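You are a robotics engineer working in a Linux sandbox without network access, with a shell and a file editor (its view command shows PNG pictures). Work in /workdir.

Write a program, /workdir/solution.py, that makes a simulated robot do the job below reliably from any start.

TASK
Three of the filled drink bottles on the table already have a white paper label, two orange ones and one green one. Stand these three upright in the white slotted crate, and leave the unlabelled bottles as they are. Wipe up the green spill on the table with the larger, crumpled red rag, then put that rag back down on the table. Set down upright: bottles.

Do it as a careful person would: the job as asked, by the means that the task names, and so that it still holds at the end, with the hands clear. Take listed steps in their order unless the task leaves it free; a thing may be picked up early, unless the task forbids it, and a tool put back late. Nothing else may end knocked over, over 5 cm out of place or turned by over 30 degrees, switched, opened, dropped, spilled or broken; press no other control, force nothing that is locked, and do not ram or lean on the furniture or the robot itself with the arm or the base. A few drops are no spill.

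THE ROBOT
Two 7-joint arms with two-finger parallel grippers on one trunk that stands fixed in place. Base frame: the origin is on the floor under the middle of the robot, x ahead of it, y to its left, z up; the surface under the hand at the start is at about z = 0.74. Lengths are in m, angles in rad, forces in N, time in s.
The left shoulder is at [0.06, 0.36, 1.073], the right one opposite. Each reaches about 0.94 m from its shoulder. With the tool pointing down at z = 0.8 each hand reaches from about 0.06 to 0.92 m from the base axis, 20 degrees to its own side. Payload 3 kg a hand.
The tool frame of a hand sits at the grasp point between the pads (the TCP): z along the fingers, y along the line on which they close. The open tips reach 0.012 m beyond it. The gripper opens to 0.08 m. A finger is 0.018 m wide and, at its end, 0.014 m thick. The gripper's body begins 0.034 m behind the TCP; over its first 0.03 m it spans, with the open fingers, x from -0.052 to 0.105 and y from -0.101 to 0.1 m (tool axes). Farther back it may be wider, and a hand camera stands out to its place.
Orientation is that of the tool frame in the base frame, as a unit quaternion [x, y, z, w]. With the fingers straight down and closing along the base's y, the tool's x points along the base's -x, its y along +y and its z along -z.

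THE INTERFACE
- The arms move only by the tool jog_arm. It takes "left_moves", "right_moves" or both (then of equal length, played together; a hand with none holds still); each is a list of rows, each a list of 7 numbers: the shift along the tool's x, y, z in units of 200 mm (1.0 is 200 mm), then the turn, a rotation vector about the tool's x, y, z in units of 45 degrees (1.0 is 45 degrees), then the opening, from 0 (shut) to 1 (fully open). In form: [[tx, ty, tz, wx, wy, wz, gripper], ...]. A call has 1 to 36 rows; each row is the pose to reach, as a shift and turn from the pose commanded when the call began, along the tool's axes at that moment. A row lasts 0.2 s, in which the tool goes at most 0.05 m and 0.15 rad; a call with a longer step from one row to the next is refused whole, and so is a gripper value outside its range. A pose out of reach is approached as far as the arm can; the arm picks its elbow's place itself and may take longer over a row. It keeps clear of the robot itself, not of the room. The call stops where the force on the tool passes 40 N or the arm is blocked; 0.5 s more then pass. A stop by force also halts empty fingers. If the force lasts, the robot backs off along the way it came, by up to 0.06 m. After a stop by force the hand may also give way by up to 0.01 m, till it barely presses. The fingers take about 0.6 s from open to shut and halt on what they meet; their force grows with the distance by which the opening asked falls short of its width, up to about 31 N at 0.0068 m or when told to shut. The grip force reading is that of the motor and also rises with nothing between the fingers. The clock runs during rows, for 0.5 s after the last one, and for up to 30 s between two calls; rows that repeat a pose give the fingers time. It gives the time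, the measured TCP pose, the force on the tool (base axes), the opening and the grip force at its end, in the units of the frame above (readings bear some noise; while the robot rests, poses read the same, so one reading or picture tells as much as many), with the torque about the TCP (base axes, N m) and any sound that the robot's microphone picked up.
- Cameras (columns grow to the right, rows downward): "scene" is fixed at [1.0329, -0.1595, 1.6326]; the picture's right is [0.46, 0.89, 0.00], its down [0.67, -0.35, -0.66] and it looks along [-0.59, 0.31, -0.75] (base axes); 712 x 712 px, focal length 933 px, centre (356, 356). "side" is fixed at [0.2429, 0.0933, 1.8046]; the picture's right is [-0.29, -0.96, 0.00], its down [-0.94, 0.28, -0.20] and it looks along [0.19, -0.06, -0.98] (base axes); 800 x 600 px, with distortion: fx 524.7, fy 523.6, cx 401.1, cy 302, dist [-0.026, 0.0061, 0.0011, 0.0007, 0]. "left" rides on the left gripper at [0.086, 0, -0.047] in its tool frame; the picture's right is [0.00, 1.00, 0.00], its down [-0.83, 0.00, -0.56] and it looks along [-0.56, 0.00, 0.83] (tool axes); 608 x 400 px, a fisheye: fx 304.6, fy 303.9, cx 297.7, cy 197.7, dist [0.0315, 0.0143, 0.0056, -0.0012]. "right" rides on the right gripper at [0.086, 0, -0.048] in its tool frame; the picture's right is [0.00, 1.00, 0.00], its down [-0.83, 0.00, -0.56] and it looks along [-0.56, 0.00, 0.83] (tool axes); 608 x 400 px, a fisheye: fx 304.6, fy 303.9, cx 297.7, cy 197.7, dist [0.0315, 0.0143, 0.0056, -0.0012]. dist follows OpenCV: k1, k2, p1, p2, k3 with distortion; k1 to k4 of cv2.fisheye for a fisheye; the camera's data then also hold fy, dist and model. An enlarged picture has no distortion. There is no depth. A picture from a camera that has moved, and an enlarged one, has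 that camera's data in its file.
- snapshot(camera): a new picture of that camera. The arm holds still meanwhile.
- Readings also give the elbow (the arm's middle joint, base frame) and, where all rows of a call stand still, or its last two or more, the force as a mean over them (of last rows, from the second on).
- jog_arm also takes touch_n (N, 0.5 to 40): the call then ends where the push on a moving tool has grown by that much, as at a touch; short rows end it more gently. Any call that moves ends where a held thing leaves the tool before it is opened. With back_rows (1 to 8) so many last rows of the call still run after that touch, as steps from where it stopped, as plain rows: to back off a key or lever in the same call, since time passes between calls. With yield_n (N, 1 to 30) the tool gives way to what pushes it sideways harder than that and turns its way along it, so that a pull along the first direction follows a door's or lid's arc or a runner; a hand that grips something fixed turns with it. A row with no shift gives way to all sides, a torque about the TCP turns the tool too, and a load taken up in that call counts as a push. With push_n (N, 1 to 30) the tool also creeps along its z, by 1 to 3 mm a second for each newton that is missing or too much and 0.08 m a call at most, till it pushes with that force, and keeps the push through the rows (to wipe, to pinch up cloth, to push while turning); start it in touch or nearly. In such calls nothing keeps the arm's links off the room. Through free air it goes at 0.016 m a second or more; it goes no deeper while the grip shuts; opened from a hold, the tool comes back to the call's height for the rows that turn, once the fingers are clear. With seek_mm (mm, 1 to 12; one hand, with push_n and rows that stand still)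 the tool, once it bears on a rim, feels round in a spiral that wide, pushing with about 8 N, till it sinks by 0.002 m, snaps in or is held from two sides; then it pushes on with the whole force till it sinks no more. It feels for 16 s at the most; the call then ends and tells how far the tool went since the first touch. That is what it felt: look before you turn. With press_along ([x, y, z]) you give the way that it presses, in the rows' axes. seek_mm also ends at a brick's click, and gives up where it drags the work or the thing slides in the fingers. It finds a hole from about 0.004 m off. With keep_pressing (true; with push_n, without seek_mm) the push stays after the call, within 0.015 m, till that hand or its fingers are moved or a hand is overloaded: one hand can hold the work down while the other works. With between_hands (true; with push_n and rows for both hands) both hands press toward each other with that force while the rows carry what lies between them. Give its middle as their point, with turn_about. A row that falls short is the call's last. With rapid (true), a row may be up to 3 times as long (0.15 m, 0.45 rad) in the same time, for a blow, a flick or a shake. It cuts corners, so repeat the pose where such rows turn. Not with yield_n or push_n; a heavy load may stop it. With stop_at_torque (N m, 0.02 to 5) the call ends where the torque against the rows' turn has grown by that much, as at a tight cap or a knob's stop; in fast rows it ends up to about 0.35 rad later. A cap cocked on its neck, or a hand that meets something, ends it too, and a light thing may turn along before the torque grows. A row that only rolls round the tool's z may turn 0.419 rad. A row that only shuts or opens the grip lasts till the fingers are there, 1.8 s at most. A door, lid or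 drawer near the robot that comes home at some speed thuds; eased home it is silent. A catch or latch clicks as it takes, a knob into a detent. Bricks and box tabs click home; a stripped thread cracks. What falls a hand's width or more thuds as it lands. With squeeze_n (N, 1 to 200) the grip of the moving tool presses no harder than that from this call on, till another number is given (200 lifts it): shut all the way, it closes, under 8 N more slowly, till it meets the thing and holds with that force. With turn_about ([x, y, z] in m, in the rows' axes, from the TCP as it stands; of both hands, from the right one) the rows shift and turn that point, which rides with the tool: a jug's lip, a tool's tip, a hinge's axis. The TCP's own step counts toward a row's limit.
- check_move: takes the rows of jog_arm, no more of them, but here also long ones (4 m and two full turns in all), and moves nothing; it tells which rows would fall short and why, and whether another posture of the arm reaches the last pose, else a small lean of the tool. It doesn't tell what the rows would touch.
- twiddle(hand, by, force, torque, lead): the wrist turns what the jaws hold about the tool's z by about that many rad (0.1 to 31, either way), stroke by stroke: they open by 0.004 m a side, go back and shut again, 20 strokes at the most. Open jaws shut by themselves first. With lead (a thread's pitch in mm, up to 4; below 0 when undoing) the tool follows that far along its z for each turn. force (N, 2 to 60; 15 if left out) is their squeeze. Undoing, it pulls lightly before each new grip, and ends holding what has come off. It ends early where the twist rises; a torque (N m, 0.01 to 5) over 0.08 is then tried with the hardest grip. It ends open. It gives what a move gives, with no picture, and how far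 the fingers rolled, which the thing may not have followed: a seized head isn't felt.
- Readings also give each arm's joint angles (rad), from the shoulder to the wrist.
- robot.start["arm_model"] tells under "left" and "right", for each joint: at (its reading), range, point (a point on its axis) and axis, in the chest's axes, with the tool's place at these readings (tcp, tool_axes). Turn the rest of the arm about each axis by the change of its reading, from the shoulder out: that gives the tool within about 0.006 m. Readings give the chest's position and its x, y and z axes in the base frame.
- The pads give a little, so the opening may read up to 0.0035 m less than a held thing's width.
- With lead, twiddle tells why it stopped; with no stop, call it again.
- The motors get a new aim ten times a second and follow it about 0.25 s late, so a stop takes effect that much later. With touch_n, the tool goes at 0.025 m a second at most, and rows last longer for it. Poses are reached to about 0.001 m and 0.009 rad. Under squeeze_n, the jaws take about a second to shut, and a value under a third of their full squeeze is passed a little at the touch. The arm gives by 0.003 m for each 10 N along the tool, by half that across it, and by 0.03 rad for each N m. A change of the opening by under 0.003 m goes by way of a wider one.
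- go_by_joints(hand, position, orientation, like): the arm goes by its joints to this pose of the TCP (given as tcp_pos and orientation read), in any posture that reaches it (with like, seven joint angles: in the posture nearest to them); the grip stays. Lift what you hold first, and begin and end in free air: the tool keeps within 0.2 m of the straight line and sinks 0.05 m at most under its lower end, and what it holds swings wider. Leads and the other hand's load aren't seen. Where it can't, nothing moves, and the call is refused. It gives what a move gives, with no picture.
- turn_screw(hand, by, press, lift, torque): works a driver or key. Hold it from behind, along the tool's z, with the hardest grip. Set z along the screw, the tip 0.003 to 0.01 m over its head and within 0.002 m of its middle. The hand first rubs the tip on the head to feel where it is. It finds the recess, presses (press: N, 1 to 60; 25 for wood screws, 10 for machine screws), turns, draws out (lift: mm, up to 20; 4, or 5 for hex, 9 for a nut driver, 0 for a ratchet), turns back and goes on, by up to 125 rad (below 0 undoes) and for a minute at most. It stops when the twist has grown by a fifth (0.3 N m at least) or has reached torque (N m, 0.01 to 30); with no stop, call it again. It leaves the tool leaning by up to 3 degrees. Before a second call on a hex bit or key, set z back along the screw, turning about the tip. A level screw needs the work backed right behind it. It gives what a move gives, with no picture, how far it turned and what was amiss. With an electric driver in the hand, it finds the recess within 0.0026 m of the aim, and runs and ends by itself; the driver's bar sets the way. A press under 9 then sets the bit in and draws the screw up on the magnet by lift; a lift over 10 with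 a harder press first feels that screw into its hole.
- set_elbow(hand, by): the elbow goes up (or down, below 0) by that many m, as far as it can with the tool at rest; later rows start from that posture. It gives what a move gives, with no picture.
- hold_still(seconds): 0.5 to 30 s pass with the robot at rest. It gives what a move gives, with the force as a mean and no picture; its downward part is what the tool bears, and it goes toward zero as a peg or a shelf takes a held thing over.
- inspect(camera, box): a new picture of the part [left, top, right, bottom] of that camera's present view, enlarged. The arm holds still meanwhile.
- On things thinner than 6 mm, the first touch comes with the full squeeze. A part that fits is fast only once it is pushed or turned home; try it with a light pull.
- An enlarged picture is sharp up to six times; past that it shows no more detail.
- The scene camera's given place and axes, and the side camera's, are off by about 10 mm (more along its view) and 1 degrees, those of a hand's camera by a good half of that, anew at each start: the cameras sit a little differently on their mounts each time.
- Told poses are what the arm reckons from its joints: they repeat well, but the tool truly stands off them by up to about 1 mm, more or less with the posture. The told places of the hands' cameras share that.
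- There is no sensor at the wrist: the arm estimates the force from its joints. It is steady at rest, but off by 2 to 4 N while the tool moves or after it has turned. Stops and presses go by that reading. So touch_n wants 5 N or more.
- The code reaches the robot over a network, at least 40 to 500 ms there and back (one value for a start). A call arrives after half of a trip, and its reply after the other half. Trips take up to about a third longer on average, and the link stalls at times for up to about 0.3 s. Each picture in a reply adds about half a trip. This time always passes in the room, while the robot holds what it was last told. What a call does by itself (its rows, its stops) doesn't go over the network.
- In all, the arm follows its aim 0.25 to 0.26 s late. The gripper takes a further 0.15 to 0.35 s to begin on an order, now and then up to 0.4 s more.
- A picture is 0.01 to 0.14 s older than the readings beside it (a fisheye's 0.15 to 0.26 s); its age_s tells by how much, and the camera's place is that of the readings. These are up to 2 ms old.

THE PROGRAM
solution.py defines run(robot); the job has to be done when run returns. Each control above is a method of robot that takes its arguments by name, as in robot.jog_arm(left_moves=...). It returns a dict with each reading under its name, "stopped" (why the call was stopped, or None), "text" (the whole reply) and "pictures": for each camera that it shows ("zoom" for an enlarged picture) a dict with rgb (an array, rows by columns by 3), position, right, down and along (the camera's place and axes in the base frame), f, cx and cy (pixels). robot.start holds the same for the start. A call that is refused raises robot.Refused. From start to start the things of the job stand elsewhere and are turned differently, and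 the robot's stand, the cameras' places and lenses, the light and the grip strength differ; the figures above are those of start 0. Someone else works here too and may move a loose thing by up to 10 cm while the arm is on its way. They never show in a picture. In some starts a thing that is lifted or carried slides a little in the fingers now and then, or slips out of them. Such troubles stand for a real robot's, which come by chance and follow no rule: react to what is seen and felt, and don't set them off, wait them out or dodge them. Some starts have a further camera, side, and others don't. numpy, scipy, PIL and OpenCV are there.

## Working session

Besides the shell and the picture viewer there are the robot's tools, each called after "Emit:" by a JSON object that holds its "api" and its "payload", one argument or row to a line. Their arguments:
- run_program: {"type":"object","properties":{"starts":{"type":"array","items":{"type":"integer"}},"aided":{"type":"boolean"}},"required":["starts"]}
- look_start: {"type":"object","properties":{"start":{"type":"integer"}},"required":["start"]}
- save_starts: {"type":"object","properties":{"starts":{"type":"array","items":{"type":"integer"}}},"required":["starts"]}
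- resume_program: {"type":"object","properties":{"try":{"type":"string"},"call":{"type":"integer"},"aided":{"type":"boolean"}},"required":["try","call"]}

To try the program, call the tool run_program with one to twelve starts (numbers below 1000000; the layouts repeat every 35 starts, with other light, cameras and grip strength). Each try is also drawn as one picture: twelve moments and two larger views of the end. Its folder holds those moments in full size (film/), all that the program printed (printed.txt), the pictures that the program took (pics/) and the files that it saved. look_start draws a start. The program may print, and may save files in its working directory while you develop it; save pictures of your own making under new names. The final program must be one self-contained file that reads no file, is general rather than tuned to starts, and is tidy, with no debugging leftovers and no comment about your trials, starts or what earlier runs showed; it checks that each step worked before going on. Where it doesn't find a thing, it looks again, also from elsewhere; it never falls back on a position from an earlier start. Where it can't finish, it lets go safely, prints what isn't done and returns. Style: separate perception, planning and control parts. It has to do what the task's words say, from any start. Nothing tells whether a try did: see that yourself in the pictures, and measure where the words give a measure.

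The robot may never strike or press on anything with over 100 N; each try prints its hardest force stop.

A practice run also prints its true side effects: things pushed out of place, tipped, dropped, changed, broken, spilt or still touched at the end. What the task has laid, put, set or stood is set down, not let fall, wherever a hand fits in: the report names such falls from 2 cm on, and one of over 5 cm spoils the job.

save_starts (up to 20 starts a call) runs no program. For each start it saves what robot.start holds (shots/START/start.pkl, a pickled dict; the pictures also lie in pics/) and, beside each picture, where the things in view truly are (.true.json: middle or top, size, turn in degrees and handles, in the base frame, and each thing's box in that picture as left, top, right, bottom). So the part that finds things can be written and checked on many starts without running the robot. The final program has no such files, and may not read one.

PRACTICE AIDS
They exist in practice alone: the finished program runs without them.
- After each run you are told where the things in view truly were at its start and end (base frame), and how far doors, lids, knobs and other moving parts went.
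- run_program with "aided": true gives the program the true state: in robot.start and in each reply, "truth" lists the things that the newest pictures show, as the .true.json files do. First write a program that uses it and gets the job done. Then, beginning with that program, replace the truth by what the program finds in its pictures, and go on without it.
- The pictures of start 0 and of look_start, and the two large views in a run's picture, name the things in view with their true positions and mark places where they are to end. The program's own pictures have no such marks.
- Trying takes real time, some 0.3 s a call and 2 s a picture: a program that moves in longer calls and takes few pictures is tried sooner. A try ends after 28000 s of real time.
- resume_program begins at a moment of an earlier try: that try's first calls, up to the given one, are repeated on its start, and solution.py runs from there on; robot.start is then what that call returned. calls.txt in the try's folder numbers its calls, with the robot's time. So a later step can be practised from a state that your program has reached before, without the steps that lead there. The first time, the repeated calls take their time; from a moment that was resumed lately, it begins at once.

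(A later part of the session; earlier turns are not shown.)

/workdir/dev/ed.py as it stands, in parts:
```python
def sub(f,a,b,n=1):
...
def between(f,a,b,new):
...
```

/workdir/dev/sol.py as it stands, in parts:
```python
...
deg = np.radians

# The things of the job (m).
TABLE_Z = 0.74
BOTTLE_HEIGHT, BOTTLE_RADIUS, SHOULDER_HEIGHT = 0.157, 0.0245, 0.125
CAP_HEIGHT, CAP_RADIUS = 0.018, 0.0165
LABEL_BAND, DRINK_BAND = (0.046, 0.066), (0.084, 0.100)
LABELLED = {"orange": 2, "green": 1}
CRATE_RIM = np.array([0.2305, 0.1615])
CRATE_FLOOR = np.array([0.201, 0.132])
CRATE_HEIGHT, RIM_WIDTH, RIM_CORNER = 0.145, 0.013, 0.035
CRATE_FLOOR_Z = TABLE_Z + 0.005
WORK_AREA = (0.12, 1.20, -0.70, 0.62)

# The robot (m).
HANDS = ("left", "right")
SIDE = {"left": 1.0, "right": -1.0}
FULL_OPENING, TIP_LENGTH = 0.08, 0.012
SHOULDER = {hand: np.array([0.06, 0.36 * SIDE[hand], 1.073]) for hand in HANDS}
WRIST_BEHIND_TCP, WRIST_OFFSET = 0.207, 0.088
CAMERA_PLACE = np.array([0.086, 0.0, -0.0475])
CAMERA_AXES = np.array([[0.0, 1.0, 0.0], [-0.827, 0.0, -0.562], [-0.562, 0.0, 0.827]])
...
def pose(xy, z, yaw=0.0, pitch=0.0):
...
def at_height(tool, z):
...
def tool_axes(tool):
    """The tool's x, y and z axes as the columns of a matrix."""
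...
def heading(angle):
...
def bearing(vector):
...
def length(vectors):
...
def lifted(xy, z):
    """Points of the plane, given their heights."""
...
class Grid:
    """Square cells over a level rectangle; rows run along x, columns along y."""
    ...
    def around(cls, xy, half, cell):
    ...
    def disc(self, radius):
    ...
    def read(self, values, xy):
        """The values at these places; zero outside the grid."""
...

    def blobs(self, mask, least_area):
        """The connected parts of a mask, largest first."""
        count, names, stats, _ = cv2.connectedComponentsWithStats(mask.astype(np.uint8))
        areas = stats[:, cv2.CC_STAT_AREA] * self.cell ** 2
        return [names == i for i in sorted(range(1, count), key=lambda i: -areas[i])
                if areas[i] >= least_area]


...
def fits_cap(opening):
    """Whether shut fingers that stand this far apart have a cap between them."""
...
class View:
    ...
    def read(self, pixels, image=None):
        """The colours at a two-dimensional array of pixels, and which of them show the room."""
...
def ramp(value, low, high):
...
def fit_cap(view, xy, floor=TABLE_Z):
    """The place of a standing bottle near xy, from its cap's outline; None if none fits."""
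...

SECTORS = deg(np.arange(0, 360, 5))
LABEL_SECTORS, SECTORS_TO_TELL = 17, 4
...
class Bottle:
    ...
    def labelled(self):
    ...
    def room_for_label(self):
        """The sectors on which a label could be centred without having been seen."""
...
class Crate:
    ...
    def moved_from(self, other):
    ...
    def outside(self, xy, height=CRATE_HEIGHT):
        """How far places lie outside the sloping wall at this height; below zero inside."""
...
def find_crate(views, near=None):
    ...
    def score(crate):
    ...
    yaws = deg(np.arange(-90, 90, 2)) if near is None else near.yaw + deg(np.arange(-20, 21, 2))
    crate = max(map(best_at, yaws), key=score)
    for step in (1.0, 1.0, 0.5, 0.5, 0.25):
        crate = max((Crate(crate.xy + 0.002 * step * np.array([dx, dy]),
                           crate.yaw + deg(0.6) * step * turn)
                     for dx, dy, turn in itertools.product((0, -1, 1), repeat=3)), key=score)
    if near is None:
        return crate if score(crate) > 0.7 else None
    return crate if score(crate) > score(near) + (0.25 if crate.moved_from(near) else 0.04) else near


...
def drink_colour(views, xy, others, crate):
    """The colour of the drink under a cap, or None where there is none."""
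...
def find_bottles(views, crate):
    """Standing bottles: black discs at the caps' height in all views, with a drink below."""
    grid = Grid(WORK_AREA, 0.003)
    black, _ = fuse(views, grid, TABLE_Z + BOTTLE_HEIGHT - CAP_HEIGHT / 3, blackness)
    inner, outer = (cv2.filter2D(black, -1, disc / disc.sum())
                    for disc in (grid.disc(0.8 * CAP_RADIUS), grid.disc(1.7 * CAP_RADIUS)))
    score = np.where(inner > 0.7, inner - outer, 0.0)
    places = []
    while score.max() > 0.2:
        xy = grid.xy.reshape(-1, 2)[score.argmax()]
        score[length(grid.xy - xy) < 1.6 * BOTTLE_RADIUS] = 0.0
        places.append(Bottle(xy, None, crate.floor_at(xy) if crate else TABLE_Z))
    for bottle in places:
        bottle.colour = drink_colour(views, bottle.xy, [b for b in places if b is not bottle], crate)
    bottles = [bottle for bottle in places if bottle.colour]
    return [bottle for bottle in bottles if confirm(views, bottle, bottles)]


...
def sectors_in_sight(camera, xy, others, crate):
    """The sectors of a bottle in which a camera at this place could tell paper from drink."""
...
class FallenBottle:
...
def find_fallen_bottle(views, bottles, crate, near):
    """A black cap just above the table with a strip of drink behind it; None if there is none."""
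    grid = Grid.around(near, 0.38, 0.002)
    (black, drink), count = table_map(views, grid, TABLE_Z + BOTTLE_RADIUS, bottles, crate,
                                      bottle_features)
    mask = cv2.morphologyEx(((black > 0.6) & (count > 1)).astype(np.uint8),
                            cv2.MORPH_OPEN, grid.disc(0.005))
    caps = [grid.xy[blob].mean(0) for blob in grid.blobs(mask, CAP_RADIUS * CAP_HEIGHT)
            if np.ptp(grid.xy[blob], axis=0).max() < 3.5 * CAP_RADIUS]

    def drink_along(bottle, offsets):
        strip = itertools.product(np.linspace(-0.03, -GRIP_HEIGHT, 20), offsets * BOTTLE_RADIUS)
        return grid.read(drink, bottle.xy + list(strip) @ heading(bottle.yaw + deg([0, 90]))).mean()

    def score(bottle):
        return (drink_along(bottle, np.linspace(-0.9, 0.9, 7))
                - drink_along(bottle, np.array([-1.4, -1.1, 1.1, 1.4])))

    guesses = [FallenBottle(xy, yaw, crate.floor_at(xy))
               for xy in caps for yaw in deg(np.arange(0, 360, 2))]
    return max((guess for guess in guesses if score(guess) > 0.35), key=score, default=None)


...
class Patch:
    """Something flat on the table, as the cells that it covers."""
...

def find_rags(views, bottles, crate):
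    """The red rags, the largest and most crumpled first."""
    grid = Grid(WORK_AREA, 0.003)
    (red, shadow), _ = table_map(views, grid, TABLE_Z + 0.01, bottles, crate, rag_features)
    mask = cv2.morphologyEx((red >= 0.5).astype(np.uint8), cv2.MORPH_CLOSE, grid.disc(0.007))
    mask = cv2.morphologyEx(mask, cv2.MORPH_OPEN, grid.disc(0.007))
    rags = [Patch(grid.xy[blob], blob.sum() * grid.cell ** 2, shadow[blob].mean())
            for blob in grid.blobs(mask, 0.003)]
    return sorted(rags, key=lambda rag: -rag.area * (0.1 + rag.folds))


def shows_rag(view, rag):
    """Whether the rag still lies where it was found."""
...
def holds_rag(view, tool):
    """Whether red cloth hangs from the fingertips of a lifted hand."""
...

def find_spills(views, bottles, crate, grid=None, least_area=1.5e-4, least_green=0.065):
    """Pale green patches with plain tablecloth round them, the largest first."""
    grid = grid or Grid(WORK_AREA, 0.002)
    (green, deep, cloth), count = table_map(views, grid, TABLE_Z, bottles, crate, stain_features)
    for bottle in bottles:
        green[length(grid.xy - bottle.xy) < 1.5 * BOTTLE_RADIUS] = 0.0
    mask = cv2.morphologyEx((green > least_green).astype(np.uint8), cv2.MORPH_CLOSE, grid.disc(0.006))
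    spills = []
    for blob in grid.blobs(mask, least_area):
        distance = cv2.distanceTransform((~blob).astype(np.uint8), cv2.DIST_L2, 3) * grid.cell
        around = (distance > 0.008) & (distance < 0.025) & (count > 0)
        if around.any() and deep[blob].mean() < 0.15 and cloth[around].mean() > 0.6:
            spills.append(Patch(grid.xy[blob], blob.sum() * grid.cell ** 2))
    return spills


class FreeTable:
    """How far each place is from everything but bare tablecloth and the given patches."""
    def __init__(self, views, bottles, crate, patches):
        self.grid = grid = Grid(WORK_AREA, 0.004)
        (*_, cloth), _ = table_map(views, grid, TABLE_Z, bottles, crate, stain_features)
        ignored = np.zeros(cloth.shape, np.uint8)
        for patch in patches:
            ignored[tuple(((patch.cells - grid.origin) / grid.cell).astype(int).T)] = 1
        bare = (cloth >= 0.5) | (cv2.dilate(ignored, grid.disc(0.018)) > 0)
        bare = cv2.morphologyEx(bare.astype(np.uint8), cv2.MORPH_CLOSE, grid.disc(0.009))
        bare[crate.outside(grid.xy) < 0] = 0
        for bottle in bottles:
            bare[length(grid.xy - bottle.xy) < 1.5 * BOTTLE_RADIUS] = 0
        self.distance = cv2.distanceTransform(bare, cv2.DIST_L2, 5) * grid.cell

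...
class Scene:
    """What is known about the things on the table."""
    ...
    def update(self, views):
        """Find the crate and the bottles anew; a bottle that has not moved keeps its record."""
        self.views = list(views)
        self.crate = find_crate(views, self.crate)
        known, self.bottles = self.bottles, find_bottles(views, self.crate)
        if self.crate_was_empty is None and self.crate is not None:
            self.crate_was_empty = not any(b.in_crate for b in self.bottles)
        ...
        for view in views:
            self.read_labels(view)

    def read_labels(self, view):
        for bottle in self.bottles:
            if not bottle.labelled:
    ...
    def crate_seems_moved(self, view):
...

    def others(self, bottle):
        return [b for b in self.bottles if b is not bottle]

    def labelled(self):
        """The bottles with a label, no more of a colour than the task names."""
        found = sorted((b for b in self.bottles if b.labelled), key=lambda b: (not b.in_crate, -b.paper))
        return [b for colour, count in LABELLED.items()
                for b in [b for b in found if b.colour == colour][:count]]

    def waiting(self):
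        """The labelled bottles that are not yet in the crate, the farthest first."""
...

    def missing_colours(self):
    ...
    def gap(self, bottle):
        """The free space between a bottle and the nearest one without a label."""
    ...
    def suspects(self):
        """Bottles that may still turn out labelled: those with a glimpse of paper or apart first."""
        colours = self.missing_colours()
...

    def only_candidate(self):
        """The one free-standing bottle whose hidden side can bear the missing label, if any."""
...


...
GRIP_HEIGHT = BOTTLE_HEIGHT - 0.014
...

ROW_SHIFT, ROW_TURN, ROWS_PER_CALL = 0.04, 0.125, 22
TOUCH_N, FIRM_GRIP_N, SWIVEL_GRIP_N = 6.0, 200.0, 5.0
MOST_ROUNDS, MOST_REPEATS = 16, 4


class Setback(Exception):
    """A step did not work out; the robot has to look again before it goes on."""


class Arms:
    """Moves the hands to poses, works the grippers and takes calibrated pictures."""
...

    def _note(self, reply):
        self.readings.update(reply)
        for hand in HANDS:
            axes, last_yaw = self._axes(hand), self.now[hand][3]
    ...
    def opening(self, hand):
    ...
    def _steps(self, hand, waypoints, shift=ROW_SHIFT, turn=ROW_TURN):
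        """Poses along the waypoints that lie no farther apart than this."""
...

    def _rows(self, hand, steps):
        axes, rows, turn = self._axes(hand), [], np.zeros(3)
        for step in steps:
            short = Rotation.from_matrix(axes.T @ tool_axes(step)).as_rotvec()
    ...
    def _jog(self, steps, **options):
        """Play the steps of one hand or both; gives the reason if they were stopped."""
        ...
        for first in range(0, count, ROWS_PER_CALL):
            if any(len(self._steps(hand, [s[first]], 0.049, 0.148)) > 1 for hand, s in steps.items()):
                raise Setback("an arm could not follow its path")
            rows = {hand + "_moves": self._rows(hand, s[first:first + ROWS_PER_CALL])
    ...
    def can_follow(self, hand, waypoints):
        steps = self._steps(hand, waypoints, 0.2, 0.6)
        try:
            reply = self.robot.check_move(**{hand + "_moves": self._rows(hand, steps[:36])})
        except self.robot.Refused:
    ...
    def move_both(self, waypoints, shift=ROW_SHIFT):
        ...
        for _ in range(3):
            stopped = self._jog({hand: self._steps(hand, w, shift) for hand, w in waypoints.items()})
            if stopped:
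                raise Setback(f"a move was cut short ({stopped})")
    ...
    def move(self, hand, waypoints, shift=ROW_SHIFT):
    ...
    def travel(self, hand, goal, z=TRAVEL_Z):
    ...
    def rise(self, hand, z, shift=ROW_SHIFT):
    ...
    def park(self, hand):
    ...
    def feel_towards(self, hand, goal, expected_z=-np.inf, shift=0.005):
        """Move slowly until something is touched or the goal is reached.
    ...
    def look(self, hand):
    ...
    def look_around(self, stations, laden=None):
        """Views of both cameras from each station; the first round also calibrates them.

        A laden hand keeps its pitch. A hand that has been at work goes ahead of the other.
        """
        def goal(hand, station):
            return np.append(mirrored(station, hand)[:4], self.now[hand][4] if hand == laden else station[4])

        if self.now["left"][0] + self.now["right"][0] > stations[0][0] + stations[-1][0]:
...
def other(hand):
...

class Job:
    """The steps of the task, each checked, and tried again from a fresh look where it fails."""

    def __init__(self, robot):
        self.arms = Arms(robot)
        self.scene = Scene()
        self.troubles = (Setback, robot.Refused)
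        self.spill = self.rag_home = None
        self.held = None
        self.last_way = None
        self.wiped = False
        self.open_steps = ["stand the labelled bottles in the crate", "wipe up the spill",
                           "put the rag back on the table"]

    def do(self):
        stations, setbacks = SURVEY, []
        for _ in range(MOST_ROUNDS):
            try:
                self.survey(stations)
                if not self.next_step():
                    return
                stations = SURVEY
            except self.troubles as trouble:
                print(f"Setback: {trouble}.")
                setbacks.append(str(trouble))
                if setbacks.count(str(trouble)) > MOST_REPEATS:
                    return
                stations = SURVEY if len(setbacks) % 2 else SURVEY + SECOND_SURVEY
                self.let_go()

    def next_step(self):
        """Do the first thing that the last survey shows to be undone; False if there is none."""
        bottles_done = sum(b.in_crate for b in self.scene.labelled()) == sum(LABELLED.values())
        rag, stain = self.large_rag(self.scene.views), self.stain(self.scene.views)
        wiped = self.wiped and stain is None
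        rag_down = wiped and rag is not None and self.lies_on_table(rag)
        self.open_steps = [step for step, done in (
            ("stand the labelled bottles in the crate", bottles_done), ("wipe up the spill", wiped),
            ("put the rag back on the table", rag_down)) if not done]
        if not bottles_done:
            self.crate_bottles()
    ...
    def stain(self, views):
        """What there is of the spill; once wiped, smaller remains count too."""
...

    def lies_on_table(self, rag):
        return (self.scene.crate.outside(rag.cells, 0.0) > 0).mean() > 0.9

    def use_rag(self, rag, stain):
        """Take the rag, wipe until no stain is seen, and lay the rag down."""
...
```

```bash
cd /workdir && cp dev/sol.py dev/sol_v4_pre_tidy.py && cat > /tmp/e.py <<'EOF'
import sys; sys.path.insert(0,'dev')
from ed import *
# ---- perception
sub('c_things.py','''    return crate if score(crate) > score(near) + (0.25 if crate.moved_from(near) else 0.04) else near
''','''    lead = 0.25 if crate.moved_from(near) else 0.04
    return crate if score(crate) > score(near) + lead else near
''')
sub('c_things.py','''        bottle.colour = drink_colour(views, bottle.xy, [b for b in places if b is not bottle], crate)
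''','''        others = [b for b in places if b is not bottle]
        bottle.colour = drink_colour(views, bottle.xy, others, crate)
''')
sub('c_things.py','SECTORS = deg(','# A bottle\'s wall is judged in sectors: a label spans LABEL_SECTORS, and a few in a row prove it.\nSECTORS = deg(')
sub('b_view.py' if 'def blobs' in open('parts/b_view.py').read() else 'a_head.py','''    def blobs(self, mask, least_area):''','''    def closed(self, mask, radius):
        """The mask with its gaps up to this radius filled."""
        return cv2.morphologyEx(mask.astype(np.uint8), cv2.MORPH_CLOSE, self.disc(radius))

    def opened(self, mask, radius):
        """The mask without its specks up to this radius."""
        return cv2.morphologyEx(mask.astype(np.uint8), cv2.MORPH_OPEN, self.disc(radius))

    def blobs(self, mask, least_area):''')
sub('d_more.py','cv2.morphologyEx((green > least_green).astype(np.uint8), cv2.MORPH_CLOSE, grid.disc(0.006))','grid.closed(green > least_green, 0.006)')
sub('d_more.py','''cv2.morphologyEx(((black > 0.6) & (count > 1)).astype(np.uint8),
                            cv2.MORPH_OPEN, grid.disc(0.005))''','grid.opened((black > 0.6) & (count > 1), 0.005)')
sub('d_more.py','''    mask = cv2.morphologyEx((red >= 0.5).astype(np.uint8), cv2.MORPH_CLOSE, grid.disc(0.007))
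    mask = cv2.morphologyEx(mask, cv2.MORPH_OPEN, grid.disc(0.007))
''','''    mask = grid.opened(grid.closed(red >= 0.5, 0.007), 0.007)
''')
sub('d_more.py','''        bare = (cloth >= 0.5) | (cv2.dilate(ignored, grid.disc(0.018)) > 0)
        bare = cv2.morphologyEx(bare.astype(np.uint8), cv2.MORPH_CLOSE, grid.disc(0.009))
''','''        bare = grid.closed((cloth >= 0.5) | (cv2.dilate(ignored, grid.disc(0.018)) > 0), 0.009)
''')
sub('d_more.py','''        found = sorted((b for b in self.bottles if b.labelled), key=lambda b: (not b.in_crate, -b.paper))
''','''        found = sorted((b for b in self.bottles if b.labelled),
                       key=lambda b: (not b.in_crate, -b.paper))
''')
sub('d_more.py','"""Bottles that may still turn out labelled: those with a glimpse of paper or apart first."""','"""Bottles that may yet show a label; first those apart or with a glimpse of paper."""')
sub('d_more.py','''    def waiting(self):''','''    def all_in_crate(self):
        return sum(b.in_crate for b in self.labelled()) == sum(LABELLED.values())

    def waiting(self):''')
sub('d_more.py','''def find_rags(views, bottles, crate):
    """The red rags, the largest and most crumpled first."""''','''def find_large_rag(views, bottles, crate):
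    """The largest of the red rags that lie in folds; None if there is none."""''')
sub('d_more.py','''    return sorted(rags, key=lambda rag: -rag.area * (0.1 + rag.folds))
''','''    return max((rag for rag in rags if rag.folds > 0.02),
               key=lambda rag: rag.area * (0.1 + rag.folds), default=None)
''')
sub('d_more.py','''def find_spills(views, bottles, crate, grid=None, least_area=1.5e-4, least_green=0.065):
    """Pale green patches with plain tablecloth round them, the largest first."""
    grid = grid or Grid(WORK_AREA, 0.002)
''','''def green_stains(views, bottles, crate, grid, least_area, least_green):
    """Pale green patches with plain tablecloth round them, the largest first."""
''')
sub('d_more.py','    spills = []\n','    stains = []\n')
sub('d_more.py','''            spills.append(Patch(grid.xy[blob], blob.sum() * grid.cell ** 2))
    return spills
''','''            stains.append(Patch(grid.xy[blob], blob.sum() * grid.cell ** 2))
    return stains


def find_spill(views, bottles, crate):
    """The largest green stain on the table; None if there is none."""
    grid = Grid(WORK_AREA, 0.002)
    stains = green_stains(views, bottles, crate, grid, least_area=1.5e-4, least_green=0.065)
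    return stains[0] if stains else None


def find_remains(views, bottles, crate, spill):
    """All that is left in and around a spill, down to faint specks; None if it is clean."""
    grid = Grid.around(spill.xy, np.sqrt(spill.area) + 0.07, 0.002)
    stains = green_stains(views, bottles, crate, grid, least_area=0.15e-4, least_green=0.024)
    if not stains:
        return None
    return Patch(np.concatenate([s.cells for s in stains]), sum(s.area for s in stains))
''')
EOF
python3 /tmp/e.py; head -5 parts/f_plan.py; tail -4 parts/d_more.py
cat > parts/f_plan.py <<'EOF'
# ======================================================================================
# PLANNING
# ======================================================================================

# Heights of the TCP (m).
HOVER_Z = TABLE_Z + BOTTLE_HEIGHT + 0.068
CARRY_Z = TABLE_Z + BOTTLE_HEIGHT + GRIP_HEIGHT + 0.03
TRAVEL_Z = TABLE_Z + BOTTLE_HEIGHT + 0.10
RAG_CARRY_Z = TABLE_Z + 0.17
PINCH_Z = TABLE_Z + TIP_LENGTH + 0.001
WIPE_Z = TABLE_Z + TIP_LENGTH + 0.004

WIPE_LANE, WIPE_OVERRUN = 0.04, 0.02
CAP_OPENING = 2 * CAP_RADIUS + 0.022
GRIP_PITCHES = deg([0, 10, 20, 30, 40, -12])

# Poses of the left hand from which the cameras see the table; the right hand mirrors them.
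SURVEY = [pose((0.38, 0.22), 1.22, 0, deg(22)),
          pose((0.55, 0.26), 1.18, 0, deg(20)),
          pose((0.70, 0.18), 1.22, 0, deg(7))]
WIDE_SURVEY = SURVEY + [pose((0.68, 0.36), 1.15, deg(-25), deg(15)),
                        pose((0.52, 0.15), 1.30, 0, deg(25)),
                        pose((0.40, 0.38), 1.20, deg(-25), deg(20))]
PARK = pose((0.42, 0.42), 1.15)


def mirrored(tool, hand):
    return tool * [1, SIDE[hand], 1, SIDE[hand], 1]


def box_points(*spans):
    """Points on the faces of a box, at most 12 mm apart."""
    ticks = [np.linspace(a, b, int(np.ceil(abs(b - a) / 0.012)) + 1) for a, b in spans]
    points = np.array(list(itertools.product(*ticks)))
    return points[np.isclose(points[..., None], spans).any((1, 2))]


def finger_points(opening):
    inner = opening / 2
    finger = np.concatenate([
        box_points((-0.009, 0.009), (inner, inner + 0.015), (-0.006, TIP_LENGTH)),
        box_points((-0.011, 0.011), (inner + 0.01, inner + 0.027), (-0.034, -0.015))])
    return np.concatenate([finger, finger * [1, -1, 1]])


# The hand's outline in the tool frame: gripper, camera and wrist, then with the fingers.
HAND_BODY = np.concatenate([
    box_points((-0.025, 0.025), (-0.102, 0.102), (-0.070, -0.034)),
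    box_points((-0.035, 0.035), (-0.104, 0.104), (-0.105, -0.070)),
    box_points((-0.053, -0.025), (-0.024, 0.024), (-0.085, -0.034)),
    box_points((0.066, 0.112), (-0.020, 0.020), (-0.085, -0.034)),
    box_points((0.035, 0.066), (-0.010, 0.010), (-0.105, -0.065)),
    box_points((-0.050, 0.050), (-0.050, 0.050), (-0.280, -0.105))[::3]])
HAND_ROUND_CAP = np.concatenate([finger_points(CAP_OPENING), HAND_BODY])
HAND_WIDE_OPEN = np.concatenate([finger_points(FULL_OPENING), HAND_BODY])


def placed(points, tool):
    """Points of the tool frame in the base frame."""
    return points @ tool_axes(tool).T + tool[:3]


def clearance(shape, tool, bottles, crate):
    """The least distance of a shape at this pose from the bottles and the crate, 0.05 at most."""
    points = placed(shape, tool)
    points = points[points[:, 2] < TABLE_Z + BOTTLE_HEIGHT + 0.05]

    def distance(beside, above):
        apart = np.hypot(np.maximum(beside, 0), np.maximum(above, 0))
        return np.min(apart + np.minimum(np.maximum(beside, above), 0), initial=0.05)

    height = points[:, 2] - TABLE_Z
    least = distance(np.abs(crate.outside(points[:, :2], height) + RIM_WIDTH / 2) - RIM_WIDTH / 2,
                     height - CRATE_HEIGHT)
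    near = [b.xy for b in bottles if length(b.xy - tool[:2]) < 0.3]
    if near:
        radial = cdist(points[:, :2], near).min(1)
        least = min(least, distance(radial - BOTTLE_RADIUS, height - SHOULDER_HEIGHT - 0.005),
                    distance(radial - CAP_RADIUS, height - BOTTLE_HEIGHT - 0.005))
    return least


def stretch(hand, tool):
    """The distance from the shoulder to the wrist."""
    along = tool_axes(tool)[:, 2]
    offset = tool[:3] - WRIST_BEHIND_TCP * along - SHOULDER[hand]
    return np.hypot(offset @ along, length(np.cross(offset, along)) - WRIST_OFFSET)


def reach_cost(hand, *tools):
    """Zero for easy poses, growing where the arm is stretched or folded, infinite beyond."""
    stretches = [stretch(hand, tool) for tool in tools]
    if max(stretches) > 0.708 or min(stretches) < 0.228:
        return np.inf
    return ramp(max(stretches), 0.66, 0.71) ** 2 + ramp(min(stretches), 0.28, 0.23) ** 2


def crossing(hand, tool):
    """How far a hand reaches over to the other one's side."""
    return -SIDE[hand] * tool[1]


def clearance_cost(room):
    return np.inf if room < 0.003 else 4 * ramp(room, 0.016, 0.003) ** 2


def wrist_yaws(hand, xy, step=15):
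    """The yaws that the last joint allows at this place."""
    return bearing(xy - SHOULDER[hand][:2]) + SIDE[hand] * deg(np.arange(90, -196, -step))


def matching_yaws(hand, xy, yaw):
    """The yaws that the last joint allows here and that equal this one but for half turns."""
    limits = wrist_yaws(hand, xy)
    return [y for y in yaw + np.pi * np.arange(-3, 4) if limits.min() <= y <= limits.max()]


def by_cost(options):
    """Those (cost, item) pairs that are possible at all, the cheapest first."""
    return sorted((option for option in options if np.isfinite(option[0])), key=lambda o: o[0])


def cheapest(options):
    return [item for _, item in by_cost(options)]


def route(start, goal, z=TRAVEL_Z):
    """Waypoints that go straight up, across no lower than z, and straight down."""
    return [at_height(start, max(start[2], z)), at_height(goal, max(goal[2], z)), goal]


def camera_poses(hand, camera, bottle, farthest_x):
    """Poses over the table that put a hand's camera at this place with the bottle in view."""
    rays = lifted(bottle.xy, TABLE_Z + np.array([0.04, BOTTLE_HEIGHT])) - camera
    rays /= length(rays)[:, None]
    for pitch, yaw in itertools.product(deg([0, 20, 40]), wrist_yaws(hand, camera[:2], 30)):
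        tool = pose(camera, camera[2], yaw, pitch)
        tool[:3] -= tool_axes(tool) @ CAMERA_PLACE
        right, down, ahead = CAMERA_AXES @ (rays @ tool_axes(tool)).T
        in_picture = ((np.abs(right) < 0.68) & (np.abs(down + 0.16) < 0.3) & (ahead > 0)).all()
        clear_of_robot = min(tool[0], camera[0] + 0.07) > 0.25 and crossing(hand, tool) < 0.2
        if in_picture and clear_of_robot and placed(HAND_BODY, tool)[:, 0].max() < farthest_x:
            yield tool


def plan_label_views(scene, bottle, now):
    """Ways (hand, pose) to look at the sides of a bottle that may still bear a label."""
    unseen = bottle.room_for_label()
    farthest_x = max([b.xy[0] for b in scene.bottles] + [scene.crate.xy[0] + CRATE_RIM[1]]) + 0.03
    options = []
    for azimuth, elevation in itertools.product(deg(np.arange(0, 360, 15)), deg([38, 48, 58])):
        camera = lifted(bottle.xy + 0.26 / np.tan(elevation) * heading(azimuth), TRAVEL_Z + 0.06)
        in_sight = sectors_in_sight(camera, bottle.xy, scene.others(bottle), scene.crate)
        overlap = ndimage.convolve1d(in_sight * 1.0, np.ones(LABEL_SECTORS), mode="wrap")
        gain = (ramp(overlap, 1, SECTORS_TO_TELL + 3) * unseen).sum() / max(unseen.sum(), 1)
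        if gain < 0.1 or any(length(view.position - camera) < 0.06 for view in scene.views):
            continue
        for hand in HANDS:
            for tool in camera_poses(hand, camera, bottle, farthest_x):
                way = tool - now[hand]
                cost = (0.06 * abs(way[3]) + 0.3 * length(way[:3]) + 0.3 * reach_cost(hand, tool)
                        + ramp(crossing(hand, tool), 0.1, 0.3))
                options.append((cost - gain, (hand, tool)))
    return cheapest(options)


def cap_grips(hand, xy, floor, pitch, yaw_before, bottles, crate):
    """(cost, pose) for each way to hold the cap of a bottle that stands at this place."""
    for yaw in wrist_yaws(hand, xy):
        tool = pose(xy, floor + GRIP_HEIGHT, yaw, pitch)
        cost = reach_cost(hand, tool, at_height(tool, CARRY_Z)) + 0.15 * abs(yaw - yaw_before)
        if np.isfinite(cost):
            yield cost + clearance_cost(clearance(HAND_ROUND_CAP, tool, bottles, crate)), tool


def crate_places(hand, held, bottles, crate):
    """(cost, pose) for ways to stand a bottle, held in this pose, on the crate's floor."""
    standing = [b.xy for b in bottles] or [[np.inf, np.inf]]
    spots = []
    for share in itertools.product(np.linspace(-1, 1, 7), np.linspace(-1, 1, 5)):
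        spot = crate.xy + (share * (CRATE_FLOOR - [0.06, 0.055])) @ crate.axes
        room = cdist([spot], standing).min()
        passing = cdist(np.linspace(held[:2], spot, 25), standing).min()
        if room > 2 * BOTTLE_RADIUS + 0.02:
            cost = ramp(room, 0.10, 0.06) + ramp(passing, 0.07, 0.02) + length(spot - held[:2])
            far = ramp(length(spot - SHOULDER[hand][:2]), 0.74, 0.95)
            spots.append((cost + far, (cost, spot)))
    for cost, spot in cheapest(spots)[:5]:
        for more, tool in cap_grips(hand, spot, CRATE_FLOOR_Z, held[4], held[3], bottles, crate):
            yield cost + more, tool


def transfers(hand, cost, grip, bottles, crate):
    """(cost, (hand, grip pose, set-down pose)) for the best ways to go on from this grip."""
    for more, place in by_cost(crate_places(hand, grip, bottles, crate))[:2]:
        across = sum(ramp(crossing(hand, tool), 0.0, 0.5) for tool in (grip, place))
        yield cost + more + across + abs(grip[4]), (hand, grip, place)


def plan_transfers(scene, bottle):
    """Ways (hand, grip pose, set-down pose) to take a bottle by its cap into the crate."""
    others, options = scene.others(bottle), []
    for hand, pitch in itertools.product(HANDS, GRIP_PITCHES):
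        grips = cap_grips(hand, bottle.xy, bottle.floor, pitch, 0.0, others, scene.crate)
        for cost, grip in by_cost(grips)[:1]:
            options += transfers(hand, cost, grip, others, scene.crate)
    return cheapest(options)


def plan_fallen_transfers(scene, fallen):
    """Ways (hand, grip pose, set-down pose) to take a fallen bottle by its cap into the crate."""
    bottles, crate, options = scene.bottles, scene.crate, []
    for hand, pitch in itertools.product(HANDS, GRIP_PITCHES):
        for yaw in matching_yaws(hand, fallen.xy, fallen.yaw):
            leans_over_bottle = pitch * np.cos(yaw - fallen.yaw) < 0
            grip = pose(fallen.xy, fallen.floor + BOTTLE_RADIUS, yaw, pitch)
            way_up = np.linspace(grip, at_height(grip, CARRY_Z), 12)
            room = min(clearance(HAND_ROUND_CAP, tool, bottles, crate) for tool in way_up)
            cost = reach_cost(hand, *way_up) + clearance_cost(room) + 0.15 * abs(yaw)
            if np.isfinite(cost) and not leans_over_bottle:
                options += transfers(hand, cost, grip, bottles, crate)
    return cheapest(options)


def plan_set_downs(scene, hand, held):
    """Ways (hand, pose) to stand the bottle that a hand already holds in the crate."""
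    places = cheapest(crate_places(hand, held, scene.bottles, scene.crate))
    return [(hand, place) for place in places]


def rag_grips(scene, hand, rag):
    """(cost, pose) for each way to pinch the rag, best across its middle."""
    for along, across, skew, pitch in itertools.product(
            np.arange(-0.06, 0.061, 0.015), (0.0, -0.02, 0.02), deg([0, -20, 20, -45, 45, 90]),
            deg([0, 12])):
        xy = rag.xy + [along, across] @ heading(rag.yaw + deg([0, 90]))
        if length(rag.cells - xy).min() > 0.004:
            continue
        for yaw in matching_yaws(hand, xy, rag.yaw + skew):
            tool = pose(xy, PINCH_Z, yaw, pitch)
            cost = (reach_cost(hand, tool, at_height(tool, TRAVEL_Z)) + 0.1 * abs(yaw)
                    + 15 * abs(along) + 30 * abs(across) + abs(skew) + 5 * pitch)
            if np.isfinite(cost):
                room = clearance(HAND_WIDE_OPEN, tool, scene.bottles, scene.crate)
                yield cost + clearance_cost(0.5 * room), tool


def plan_rag_grips(scene, free, rag, spill):
    """Ways (hand, pose) to take the rag with a hand that can also wipe, the nearer hand first."""
    for hand in sorted(HANDS, key=lambda hand: length(spill.xy - SHOULDER[hand][:2])):
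        grips = cheapest(rag_grips(scene, hand, rag))[:6]
        if grips and plan_wipes(scene, free, hand, grips[0], rag, spill):
            yield from ((hand, grip) for grip in grips)


def rag_outline(rag, grip):
    """Points that cover the rag, in the frame of the tool that holds it."""
    cells = rag.cells[::max(1, len(rag.cells) // 150)]
    return (lifted(cells, grip[2]) - grip[:3]) @ tool_axes(grip)


def strokes(cells):
    """The corners of a zigzag over these cells; its strokes run along the second axis."""
    low, high = cells.min(0), cells.max(0)
    lanes = np.linspace(low[0], high[0], max(3, int(np.ceil((high[0] - low[0]) / WIPE_LANE)) + 1))
    ends = low[1] - WIPE_OVERRUN, high[1] + WIPE_OVERRUN
    return np.array([(lane, end) for i, lane in enumerate(lanes) for end in ends[::(-1) ** i]])


def plan_wipes(scene, free, hand, grip, rag, stain):
    """Ways (hand, path) to sweep the rag both ways over a stain and keep it off other things."""
    outline, options = rag_outline(rag, grip), []
    for yaw in wrist_yaws(hand, stain.xy):
        axes = heading(yaw + deg([0, 90]))
        cells = (stain.cells - stain.xy) @ axes.T
        corners = np.concatenate([strokes(cells), -strokes(-cells[:, ::-1])[:, ::-1]])
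        path = [pose(stain.xy + corner @ axes, WIPE_Z, yaw, grip[4]) for corner in corners]
        swept = np.concatenate([placed(outline, tool) for tool in path])
        room = min(clearance(HAND_BODY, tool, scene.bottles, scene.crate) for tool in path)
        cost = (reach_cost(hand, *path) + clearance_cost(0.5 * room) + 0.15 * abs(yaw - grip[3])
                + 10 * ramp(free.room(swept[:, :2]), 0.03, 0.0).mean())
        options.append((cost, (hand, path)))
    return cheapest(options)


def plan_close_views(hand, xy):
    """Ways (hand, pose) to have this place of the table in the open part of a camera's view."""
    options = []
    yaws = deg([0, -30, 30, -60, 60])
    for yaw, aside, up in itertools.product(yaws, (0.0, 0.1, 0.2), (0.03, 0.12)):
        place = xy + [0.0, SIDE[hand] * aside] + 0.06 * heading(yaw)
        tool = pose(place, TRAVEL_Z + up, yaw, deg(20))
        cost = (reach_cost(hand, tool) + 0.2 * abs(yaw) + aside + up
                + ramp(crossing(hand, tool), 0.0, 0.3) + ramp(tool[0], 0.35, 0.2))
        options.append((cost, (hand, tool)))
    return cheapest(options)


def plan_rag_places(scene, free, hand, grip, rag, home, spill):
    """Ways (hand, pose) to lay the rag on bare table, near its home and off the wiped place."""
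    outline, options = rag_outline(rag, grip), []
    spots = Grid.around(home, 0.3, 0.025).xy.reshape(-1, 2)
    for xy in spots[free.room(spots) > 0.05]:
        for yaw in wrist_yaws(hand, xy, 30):
            tool = pose(xy, WIPE_Z, yaw, grip[4])
            covered = placed(outline, tool)[:, :2]
            cost = (2 * length(xy - home) + 0.15 * abs(yaw - grip[3])
                    + 2 * ramp(free.room(covered).min(), 0.045, 0.0)
                    + 2 * ramp(length(covered - spill.xy).min(), 0.08, 0.0))
            options.append((cost + reach_cost(hand, tool, at_height(tool, TRAVEL_Z)), tool))
    return ((hand, tool) for tool in cheapest(options)
            if clearance(HAND_WIDE_OPEN, tool, scene.bottles, scene.crate) > 0.025)


EOF
python3 - <<'EOF'
import sys; sys.path.insert(0,'dev')
from ed import *
sub('a_head.py','CAP_HEIGHT, CAP_RADIUS = 0.018, 0.0165\n','CAP_HEIGHT, CAP_RADIUS = 0.018, 0.0165\nGRIP_HEIGHT = BOTTLE_HEIGHT - 0.014\n')
sub('a_head.py','# The things of the job (m).','# Sizes of the things of the job (m); the crate\'s rim and floor as half lengths and widths.')
sub('a_head.py','WORK_AREA = (0.12, 1.20, -0.70, 0.62)\n','\n# The part of the room that is searched: least and most x, least and most y (m).\nWORK_AREA = (0.12, 1.20, -0.70, 0.62)\n')
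sub('a_head.py','# The robot (m).','# The robot (m); the camera and the pads in the tool frame.')
EOF
```

```text
# ======================================================================================
# PLANNING
# ======================================================================================

GRIP_HEIGHT = BOTTLE_HEIGHT - 0.014
        bottles = [b for b in self.suspects() if self.gap(b) > 0.02 and b.bare.mean() > 0.4]
        return bottles[0] if len(bottles) == 1 else None
```

```bash
cd /workdir && cat > /tmp/e.py <<'EOF'
import sys; sys.path.insert(0,'dev')
from ed import *
G='g_control.py'
between(G,'ROW_SHIFT, ROW_TURN, ROWS_PER_CALL','class Setback','''ROW_SHIFT, ROW_TURN, ROWS_PER_CALL = 0.04, 0.125, 22
LONGEST_SHIFT, LONGEST_TURN, MOST_ROWS = 0.049, 0.148, 36
TOUCH_N, FIRM_GRIP_N, SWIVEL_GRIP_N = 6.0, 200.0, 5.0
MOST_ROUNDS, MOST_REPEATS = 16, 4
MOST_BOTTLES_EXAMINED, MOST_LOOKS_AT_BOTTLE, MOST_WIPES = 8, 5, 3
STEPS = ("stand the labelled bottles in the crate", "wipe up the spill",
         "put the rag back on the table")


''')
sub(G,'''            if any(len(self._steps(hand, [s[first]], 0.049, 0.148)) > 1 for hand, s in steps.items()):
''','''            if any(len(self._steps(hand, [s[first]], LONGEST_SHIFT, LONGEST_TURN)) > 1
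                   for hand, s in steps.items()):
''')
sub(G,'''        steps = self._steps(hand, waypoints, 0.2, 0.6)
''','''        """Whether the arm can reach every pose on the way; nothing moves."""
        steps = self._steps(hand, waypoints, shift=0.2, turn=0.6)[:MOST_ROWS]
''')
sub(G,'self._rows(hand, steps[:36])','self._rows(hand, steps)')
sub(G,'''            stopped = self._jog({hand: self._steps(hand, w, shift) for hand, w in waypoints.items()})
''','''            steps = {hand: self._steps(hand, w, shift) for hand, w in waypoints.items()}
            stopped = self._jog(steps)
''')
sub(G,'''    def _rows(self, hand, steps):
''','''    def _rows(self, hand, steps):
        """The steps as rows of jog_arm; a turn may go on past half a circle."""
''')
sub(G,'''    def _note(self, reply):
''','''    def _note(self, reply):
        """Take over the readings of a reply; gives the reason if its call was stopped."""
''')
sub(G,'''            return np.append(mirrored(station, hand)[:4], self.now[hand][4] if hand == laden else station[4])
''','''            pitch = self.now[hand][4] if hand == laden else station[4]
            return np.append(mirrored(station, hand)[:4], pitch)
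''')
sub(G,'''        A laden hand keeps its pitch. A hand that has been at work goes ahead of the other.
''','''        The round begins at its nearer end, and a hand that is not in its own half goes there
        first. A laden hand keeps its pitch.
''')
between(G,'class Job:',None,'''class Job:
    """The steps of the task, each checked, and tried again from a fresh look where it fails."""

    def __init__(self, robot):
        self.arms = Arms(robot)
        self.scene = Scene()
        self.troubles = (Setback, robot.Refused)
        self.open_steps = list(STEPS)
        self.held = None        # the hand that holds something, and the pose for putting it back
        self.last_way = None    # the middle of the way of the bottle that was last taken
        self.rag_home = None    # where the rag lay when it was first taken
        self.spill = None
        self.has_wiped = False

    def do(self):
        stations, setbacks = SURVEY, []
        for _ in range(MOST_ROUNDS):
            try:
                self.survey(stations)
                if not self.next_step():
                    return
                stations = SURVEY
            except self.troubles as trouble:
                print(f"Setback: {trouble}.")
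                setbacks.append(str(trouble))
                if setbacks.count(str(trouble)) > MOST_REPEATS:
                    return
                stations = SURVEY if len(setbacks) % 2 else WIDE_SURVEY
                self.let_go()

    def survey(self, stations):
        for hand in HANDS:
            if self.arms.opening(hand) < FULL_OPENING - 0.003:
                self.arms.rise(hand, HOVER_Z)
                self.arms.grip(hand, FULL_OPENING)
        self.scene.update(self.arms.look_around(stations))
        if self.scene.crate is None:
            raise Setback("the crate is not to be seen")

    def next_step(self):
        """Do the first thing that the last survey shows to be undone; False if there is none."""
        scene = self.scene
        rag = find_large_rag(scene.views, scene.bottles, scene.crate)
        stain = self.stain(scene.views)
        clean = self.has_wiped and stain is None
        rag_down = clean and rag is not None and scene.lies_on_table(rag)
        done = scene.all_in_crate(), clean, rag_down
        self.open_steps = [step for step, is_done in zip(STEPS, done) if not is_done]
        if not scene.all_in_crate():
            self.crate_bottles()
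        elif not rag_down:
            if rag is None or self.spill is None:
                raise Setback("the large rag or the spill is not to be seen")
            self.use_rag(rag, None if clean else stain or self.spill)
        return bool(self.open_steps)

    def choose(self, options, path_of, what):
        """The first option (hand, poses...) whose path the arm can follow, the other arm parked."""
        for option in itertools.islice(options, 12):
            self.arms.park(other(option[0]))
            if self.arms.can_follow(option[0], path_of(*option)):
                return option
        raise Setback(f"found no way to {what}")

    def way_to(self, hand, tool):
        return route(self.arms.now[hand], tool)

    def way_along(self, hand, path):
        return self.way_to(hand, path[0]) + path[1:]

    def way_to_crate(self, hand, grip, place):
        return self.way_to(hand, grip) + route(grip, place, CARRY_Z)

    def let_go(self):
        """Set down whatever is held where it was taken, and lift the hands clear."""
        arms = self.arms
        try:
            if self.held is not None:
                (hand, grip), self.held = self.held, None
                if arms.grip(hand, 0.0) > 0.001:
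                    if length((arms.now[hand] - grip)[:2]) > 0.01:
                        arms.travel(hand, at_height(grip, CARRY_Z), CARRY_Z)
                    arms.feel_towards(hand, at_height(grip, grip[2] - 0.004), grip[2])
            for hand in HANDS:
                if arms.asked_opening[hand] == 0.0:
                    arms.grip(hand, min(arms.opening(hand) + 0.025, FULL_OPENING))
                arms.rise(hand, TRAVEL_Z, shift=0.02)
        except self.troubles as trouble:
            print(f"While letting go: {trouble}.")

    # The bottles

    def crate_bottles(self):
        scene = self.scene
        if self.last_way is not None and scene.missing_colours():
            fallen = find_fallen_bottle(scene.views, scene.bottles, scene.crate, self.last_way)
            if fallen is not None:
                self.crate_fallen_bottle(fallen)
                return
        self.find_labels()
        if not scene.waiting():
            scene.infer_hidden_label()
        if not scene.waiting():
            raise Setback("no further bottle with a label is to be seen")
        while scene.waiting():
            self.crate_bottle(scene.waiting()[0])

    def find_labels(self):
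        """Look round the likeliest bottles until all the labels have been seen."""
        examined = []
        while len(examined) < MOST_BOTTLES_EXAMINED:
            suspects = [b for b in self.scene.suspects() if b not in examined]
            if not suspects:
                return
            examined.append(suspects[0])
            self.examine(suspects[0])

    def examine(self, bottle):
        for _ in range(MOST_LOOKS_AT_BOTTLE):
            options = plan_label_views(self.scene, bottle, self.arms.now)
            if not options:
                return
            hand, tool = self.choose(options, self.way_to, "look at a bottle")
            self.arms.travel(hand, tool)
            self.scene.add_view(self.arms.look(hand))
            if bottle.labelled:
                return

    def crate_bottle(self, bottle):
        arms, scene = self.arms, self.scene
        hand, grip, place = self.choose(plan_transfers(scene, bottle), self.way_to_crate,
                                        "take a bottle to the crate")
        self.last_way = (grip + place)[:2] / 2
        self.hover_over_cap(hand, grip)
        xy = fit_cap(arms.look(hand), bottle.xy, bottle.floor)
        if xy is None or length(xy - bottle.xy) > 0.015:
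            raise Setback("the bottle is not where it was")
        bottle.xy = grip[:2] = xy
        arms.move(hand, [at_height(grip, grip[2] + 0.04)], shift=0.02)
        self.close_on_cap(hand, grip, FIRM_GRIP_N)
        self.held = hand, grip
        scene.bottles.remove(bottle)
        bottle.xy, bottle.floor = self.stand_in_crate(hand, place), CRATE_FLOOR_Z
        scene.bottles.append(bottle)

    def crate_fallen_bottle(self, fallen):
        """Lift it by the cap, so lightly that it swivels in the fingers until it hangs upright."""
        hand, grip, place = self.choose(plan_fallen_transfers(self.scene, fallen),
                                        self.way_to_crate, "pick up a fallen bottle")
        self.hover_over_cap(hand, grip)
        self.close_on_cap(hand, grip, SWIVEL_GRIP_N)
        self.held = hand, at_height(grip, fallen.floor + GRIP_HEIGHT)
        self.arms.rise(hand, fallen.floor + BOTTLE_HEIGHT + 0.003, shift=0.01)
        self.arms.grip(hand, 0.0)
        self.stand_in_crate(hand, place)

    def hover_over_cap(self, hand, grip):
        self.arms.asked_opening[hand] = CAP_OPENING
        self.arms.travel(hand, at_height(grip, HOVER_Z))

    def close_on_cap(self, hand, grip, force):
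        self.arms.feel_towards(hand, grip, grip[2])
        if self.arms.now[hand][2] > grip[2] + 0.004:
            raise Setback("the hand met something on its way down to the cap")
        if not fits_cap(self.arms.grip(hand, 0.0, force)):
            raise Setback("the fingers did not close on the cap")

    def expect_cap(self, hand):
        if self.arms.opening(hand) < CAP_RADIUS:
            raise Setback("the bottle slipped out of the fingers")

    def stand_in_crate(self, hand, place):
        """Carry the held bottle over and set it down; gives the place where it stands."""
        arms, scene = self.arms, self.scene
        arms.travel(hand, at_height(place, CARRY_Z), CARRY_Z)
        self.expect_cap(hand)
        if scene.crate_seems_moved(arms.look(hand)):
            scene.update(arms.look_around(SURVEY[:2], laden=hand))
            _, place = self.choose(plan_set_downs(scene, hand, arms.now[hand]), self.way_to,
                                   "reach into the crate")
            arms.travel(hand, at_height(place, CARRY_Z), CARRY_Z)
        arms.feel_towards(hand, at_height(place, place[2] - 0.012), place[2])
        self.expect_cap(hand)
        if arms.now[hand][2] > place[2] + 0.025:
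            raise Setback("the bottle met something above the crate's floor")
        arms.grip(hand, CAP_OPENING)
        self.held = None
        arms.rise(hand, TRAVEL_Z, shift=0.025)
        if fit_cap(arms.look(hand), place[:2], CRATE_FLOOR_Z) is None:
            raise Setback("the bottle does not stand where it was set down")
        return place[:2]

    # The rag and the spill

    def stain(self, views):
        """What these views show of the spill; once the rag is in use, faint remains count too."""
        bottles, crate = self.scene.bottles, self.scene.crate
        if self.rag_home is not None:
            return find_remains(views, bottles, crate, self.spill)
        self.spill = find_spill(views, bottles, crate) or self.spill
        return self.spill

    def use_rag(self, rag, stain):
        """Take the rag, wipe until no stain is seen, and lay the rag down."""
        scene = self.scene
        free = FreeTable(scene.views, scene.bottles, scene.crate, [rag, self.spill])
        hand, grip = self.choose(plan_rag_grips(scene, free, rag, self.spill), self.way_to,
                                 "take the rag")
        self.pick_up_rag(hand, grip, rag)
        for _ in range(MOST_WIPES):
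            if stain is None:
                break
            wipes = plan_wipes(scene, free, hand, grip, rag, stain)
            self.wipe(*self.choose(wipes, self.way_along, "wipe the spill"))
            stain = self.stain([self.look_closely(other(hand), self.spill.xy)])
        places = plan_rag_places(scene, free, hand, grip, rag, self.rag_home, self.spill)
        self.lay_rag_down(*self.choose(places, self.way_to, "lay the rag down"))

    def pick_up_rag(self, hand, grip, rag):
        self.arms.travel(hand, at_height(grip, RAG_CARRY_Z))
        if not shows_rag(self.arms.look(hand), rag):
            raise Setback("the rag is not where it was")
        self.ease_down(hand, grip)
        if self.rag_home is None:
            self.rag_home = rag.xy
        self.held = hand, grip
        self.arms.grip(hand, 0.0)
        self.arms.rise(hand, RAG_CARRY_Z, shift=0.025)
        self.expect_rag(hand)

    def wipe(self, hand, path):
        self.lower_rag(hand, path[0])
        z = self.arms.now[hand][2]
        self.arms.move(hand, [at_height(tool, z) for tool in path[1:]], shift=0.014)
        self.has_wiped = True
        self.arms.rise(hand, RAG_CARRY_Z, shift=0.03)
        self.expect_rag(hand)

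    def look_closely(self, hand, xy):
        _, tool = self.choose(plan_close_views(hand, xy), self.way_to, "look at the wiped place")
        self.arms.travel(hand, tool)
        return self.arms.look(hand)

    def lay_rag_down(self, hand, place):
        self.lower_rag(hand, place)
        self.arms.grip(hand, FULL_OPENING)
        self.held = None
        self.arms.rise(hand, TRAVEL_Z, shift=0.025)

    def lower_rag(self, hand, tool):
        self.arms.travel(hand, at_height(tool, RAG_CARRY_Z))
        self.expect_rag(hand)
        self.ease_down(hand, tool)

    def ease_down(self, hand, tool):
        """Lower the hand to the table, the last part slowly and only till it bears on the cloth."""
        self.arms.move(hand, [at_height(tool, tool[2] + 0.025)], shift=0.025)
        self.arms.feel_towards(hand, tool, tool[2] + 0.004, shift=0.002)
        if self.arms.now[hand][2] > tool[2] + 0.02:
            raise Setback("the hand met something on its way down to the table")

    def expect_rag(self, hand):
        if not holds_rag(self.arms.look(hand), self.arms.now[hand]):
            raise Setback("the rag is not in the fingers")


def run(robot):
    job = Job(robot)
    try:
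        job.do()
    finally:
        job.let_go()
        print(f"Not done: {'; '.join(job.open_steps)}." if job.open_steps else "The job is done.")
''')
D='d_more.py'
sub(D,'''        self.views = list(views)
        self.crate = find_crate''','''        self.views = []
        self.crate = find_crate''')
sub(D,'''            self.read_labels(view)

    def read_labels(self, view):
''','''            self.add_view(view)

    def add_view(self, view):
        """Note what a further view shows of the labels."""
        self.views.append(view)
''')
between(D,'    def only_candidate(self):',None,'''    def infer_hidden_label(self):
        """If only one free-standing bottle has room for a missing label, it must bear it."""
        bottles = [b for b in self.suspects() if self.gap(b) > 0.02 and b.bare.mean() > 0.4]
        if len(bottles) == 1:
            bottles[0].paper = SECTORS_TO_TELL


''')
sub(D,'''    def others(self, bottle):''','''    def lies_on_table(self, rag):
        return (self.crate.outside(rag.cells, 0.0) > 0).mean() > 0.9

    def others(self, bottle):''')
sub(D,'''        """Find the crate and the bottles anew; a bottle that has not moved keeps its record."""
''','''        """Find the crate and the bottles anew; a bottle that has not moved keeps its record.

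        What stands in a crate that was empty at first has been put there for its label.
        """
''')
EOF
python3 /tmp/e.py && sh dev/build.sh && python3 -c "import sys; sys.path.insert(0,'dev'); import sol" && awk 'length>100{print FNR": "length}' dev/sol.py; wc -l dev/sol.py
```

```text
1541 dev/sol.py
```

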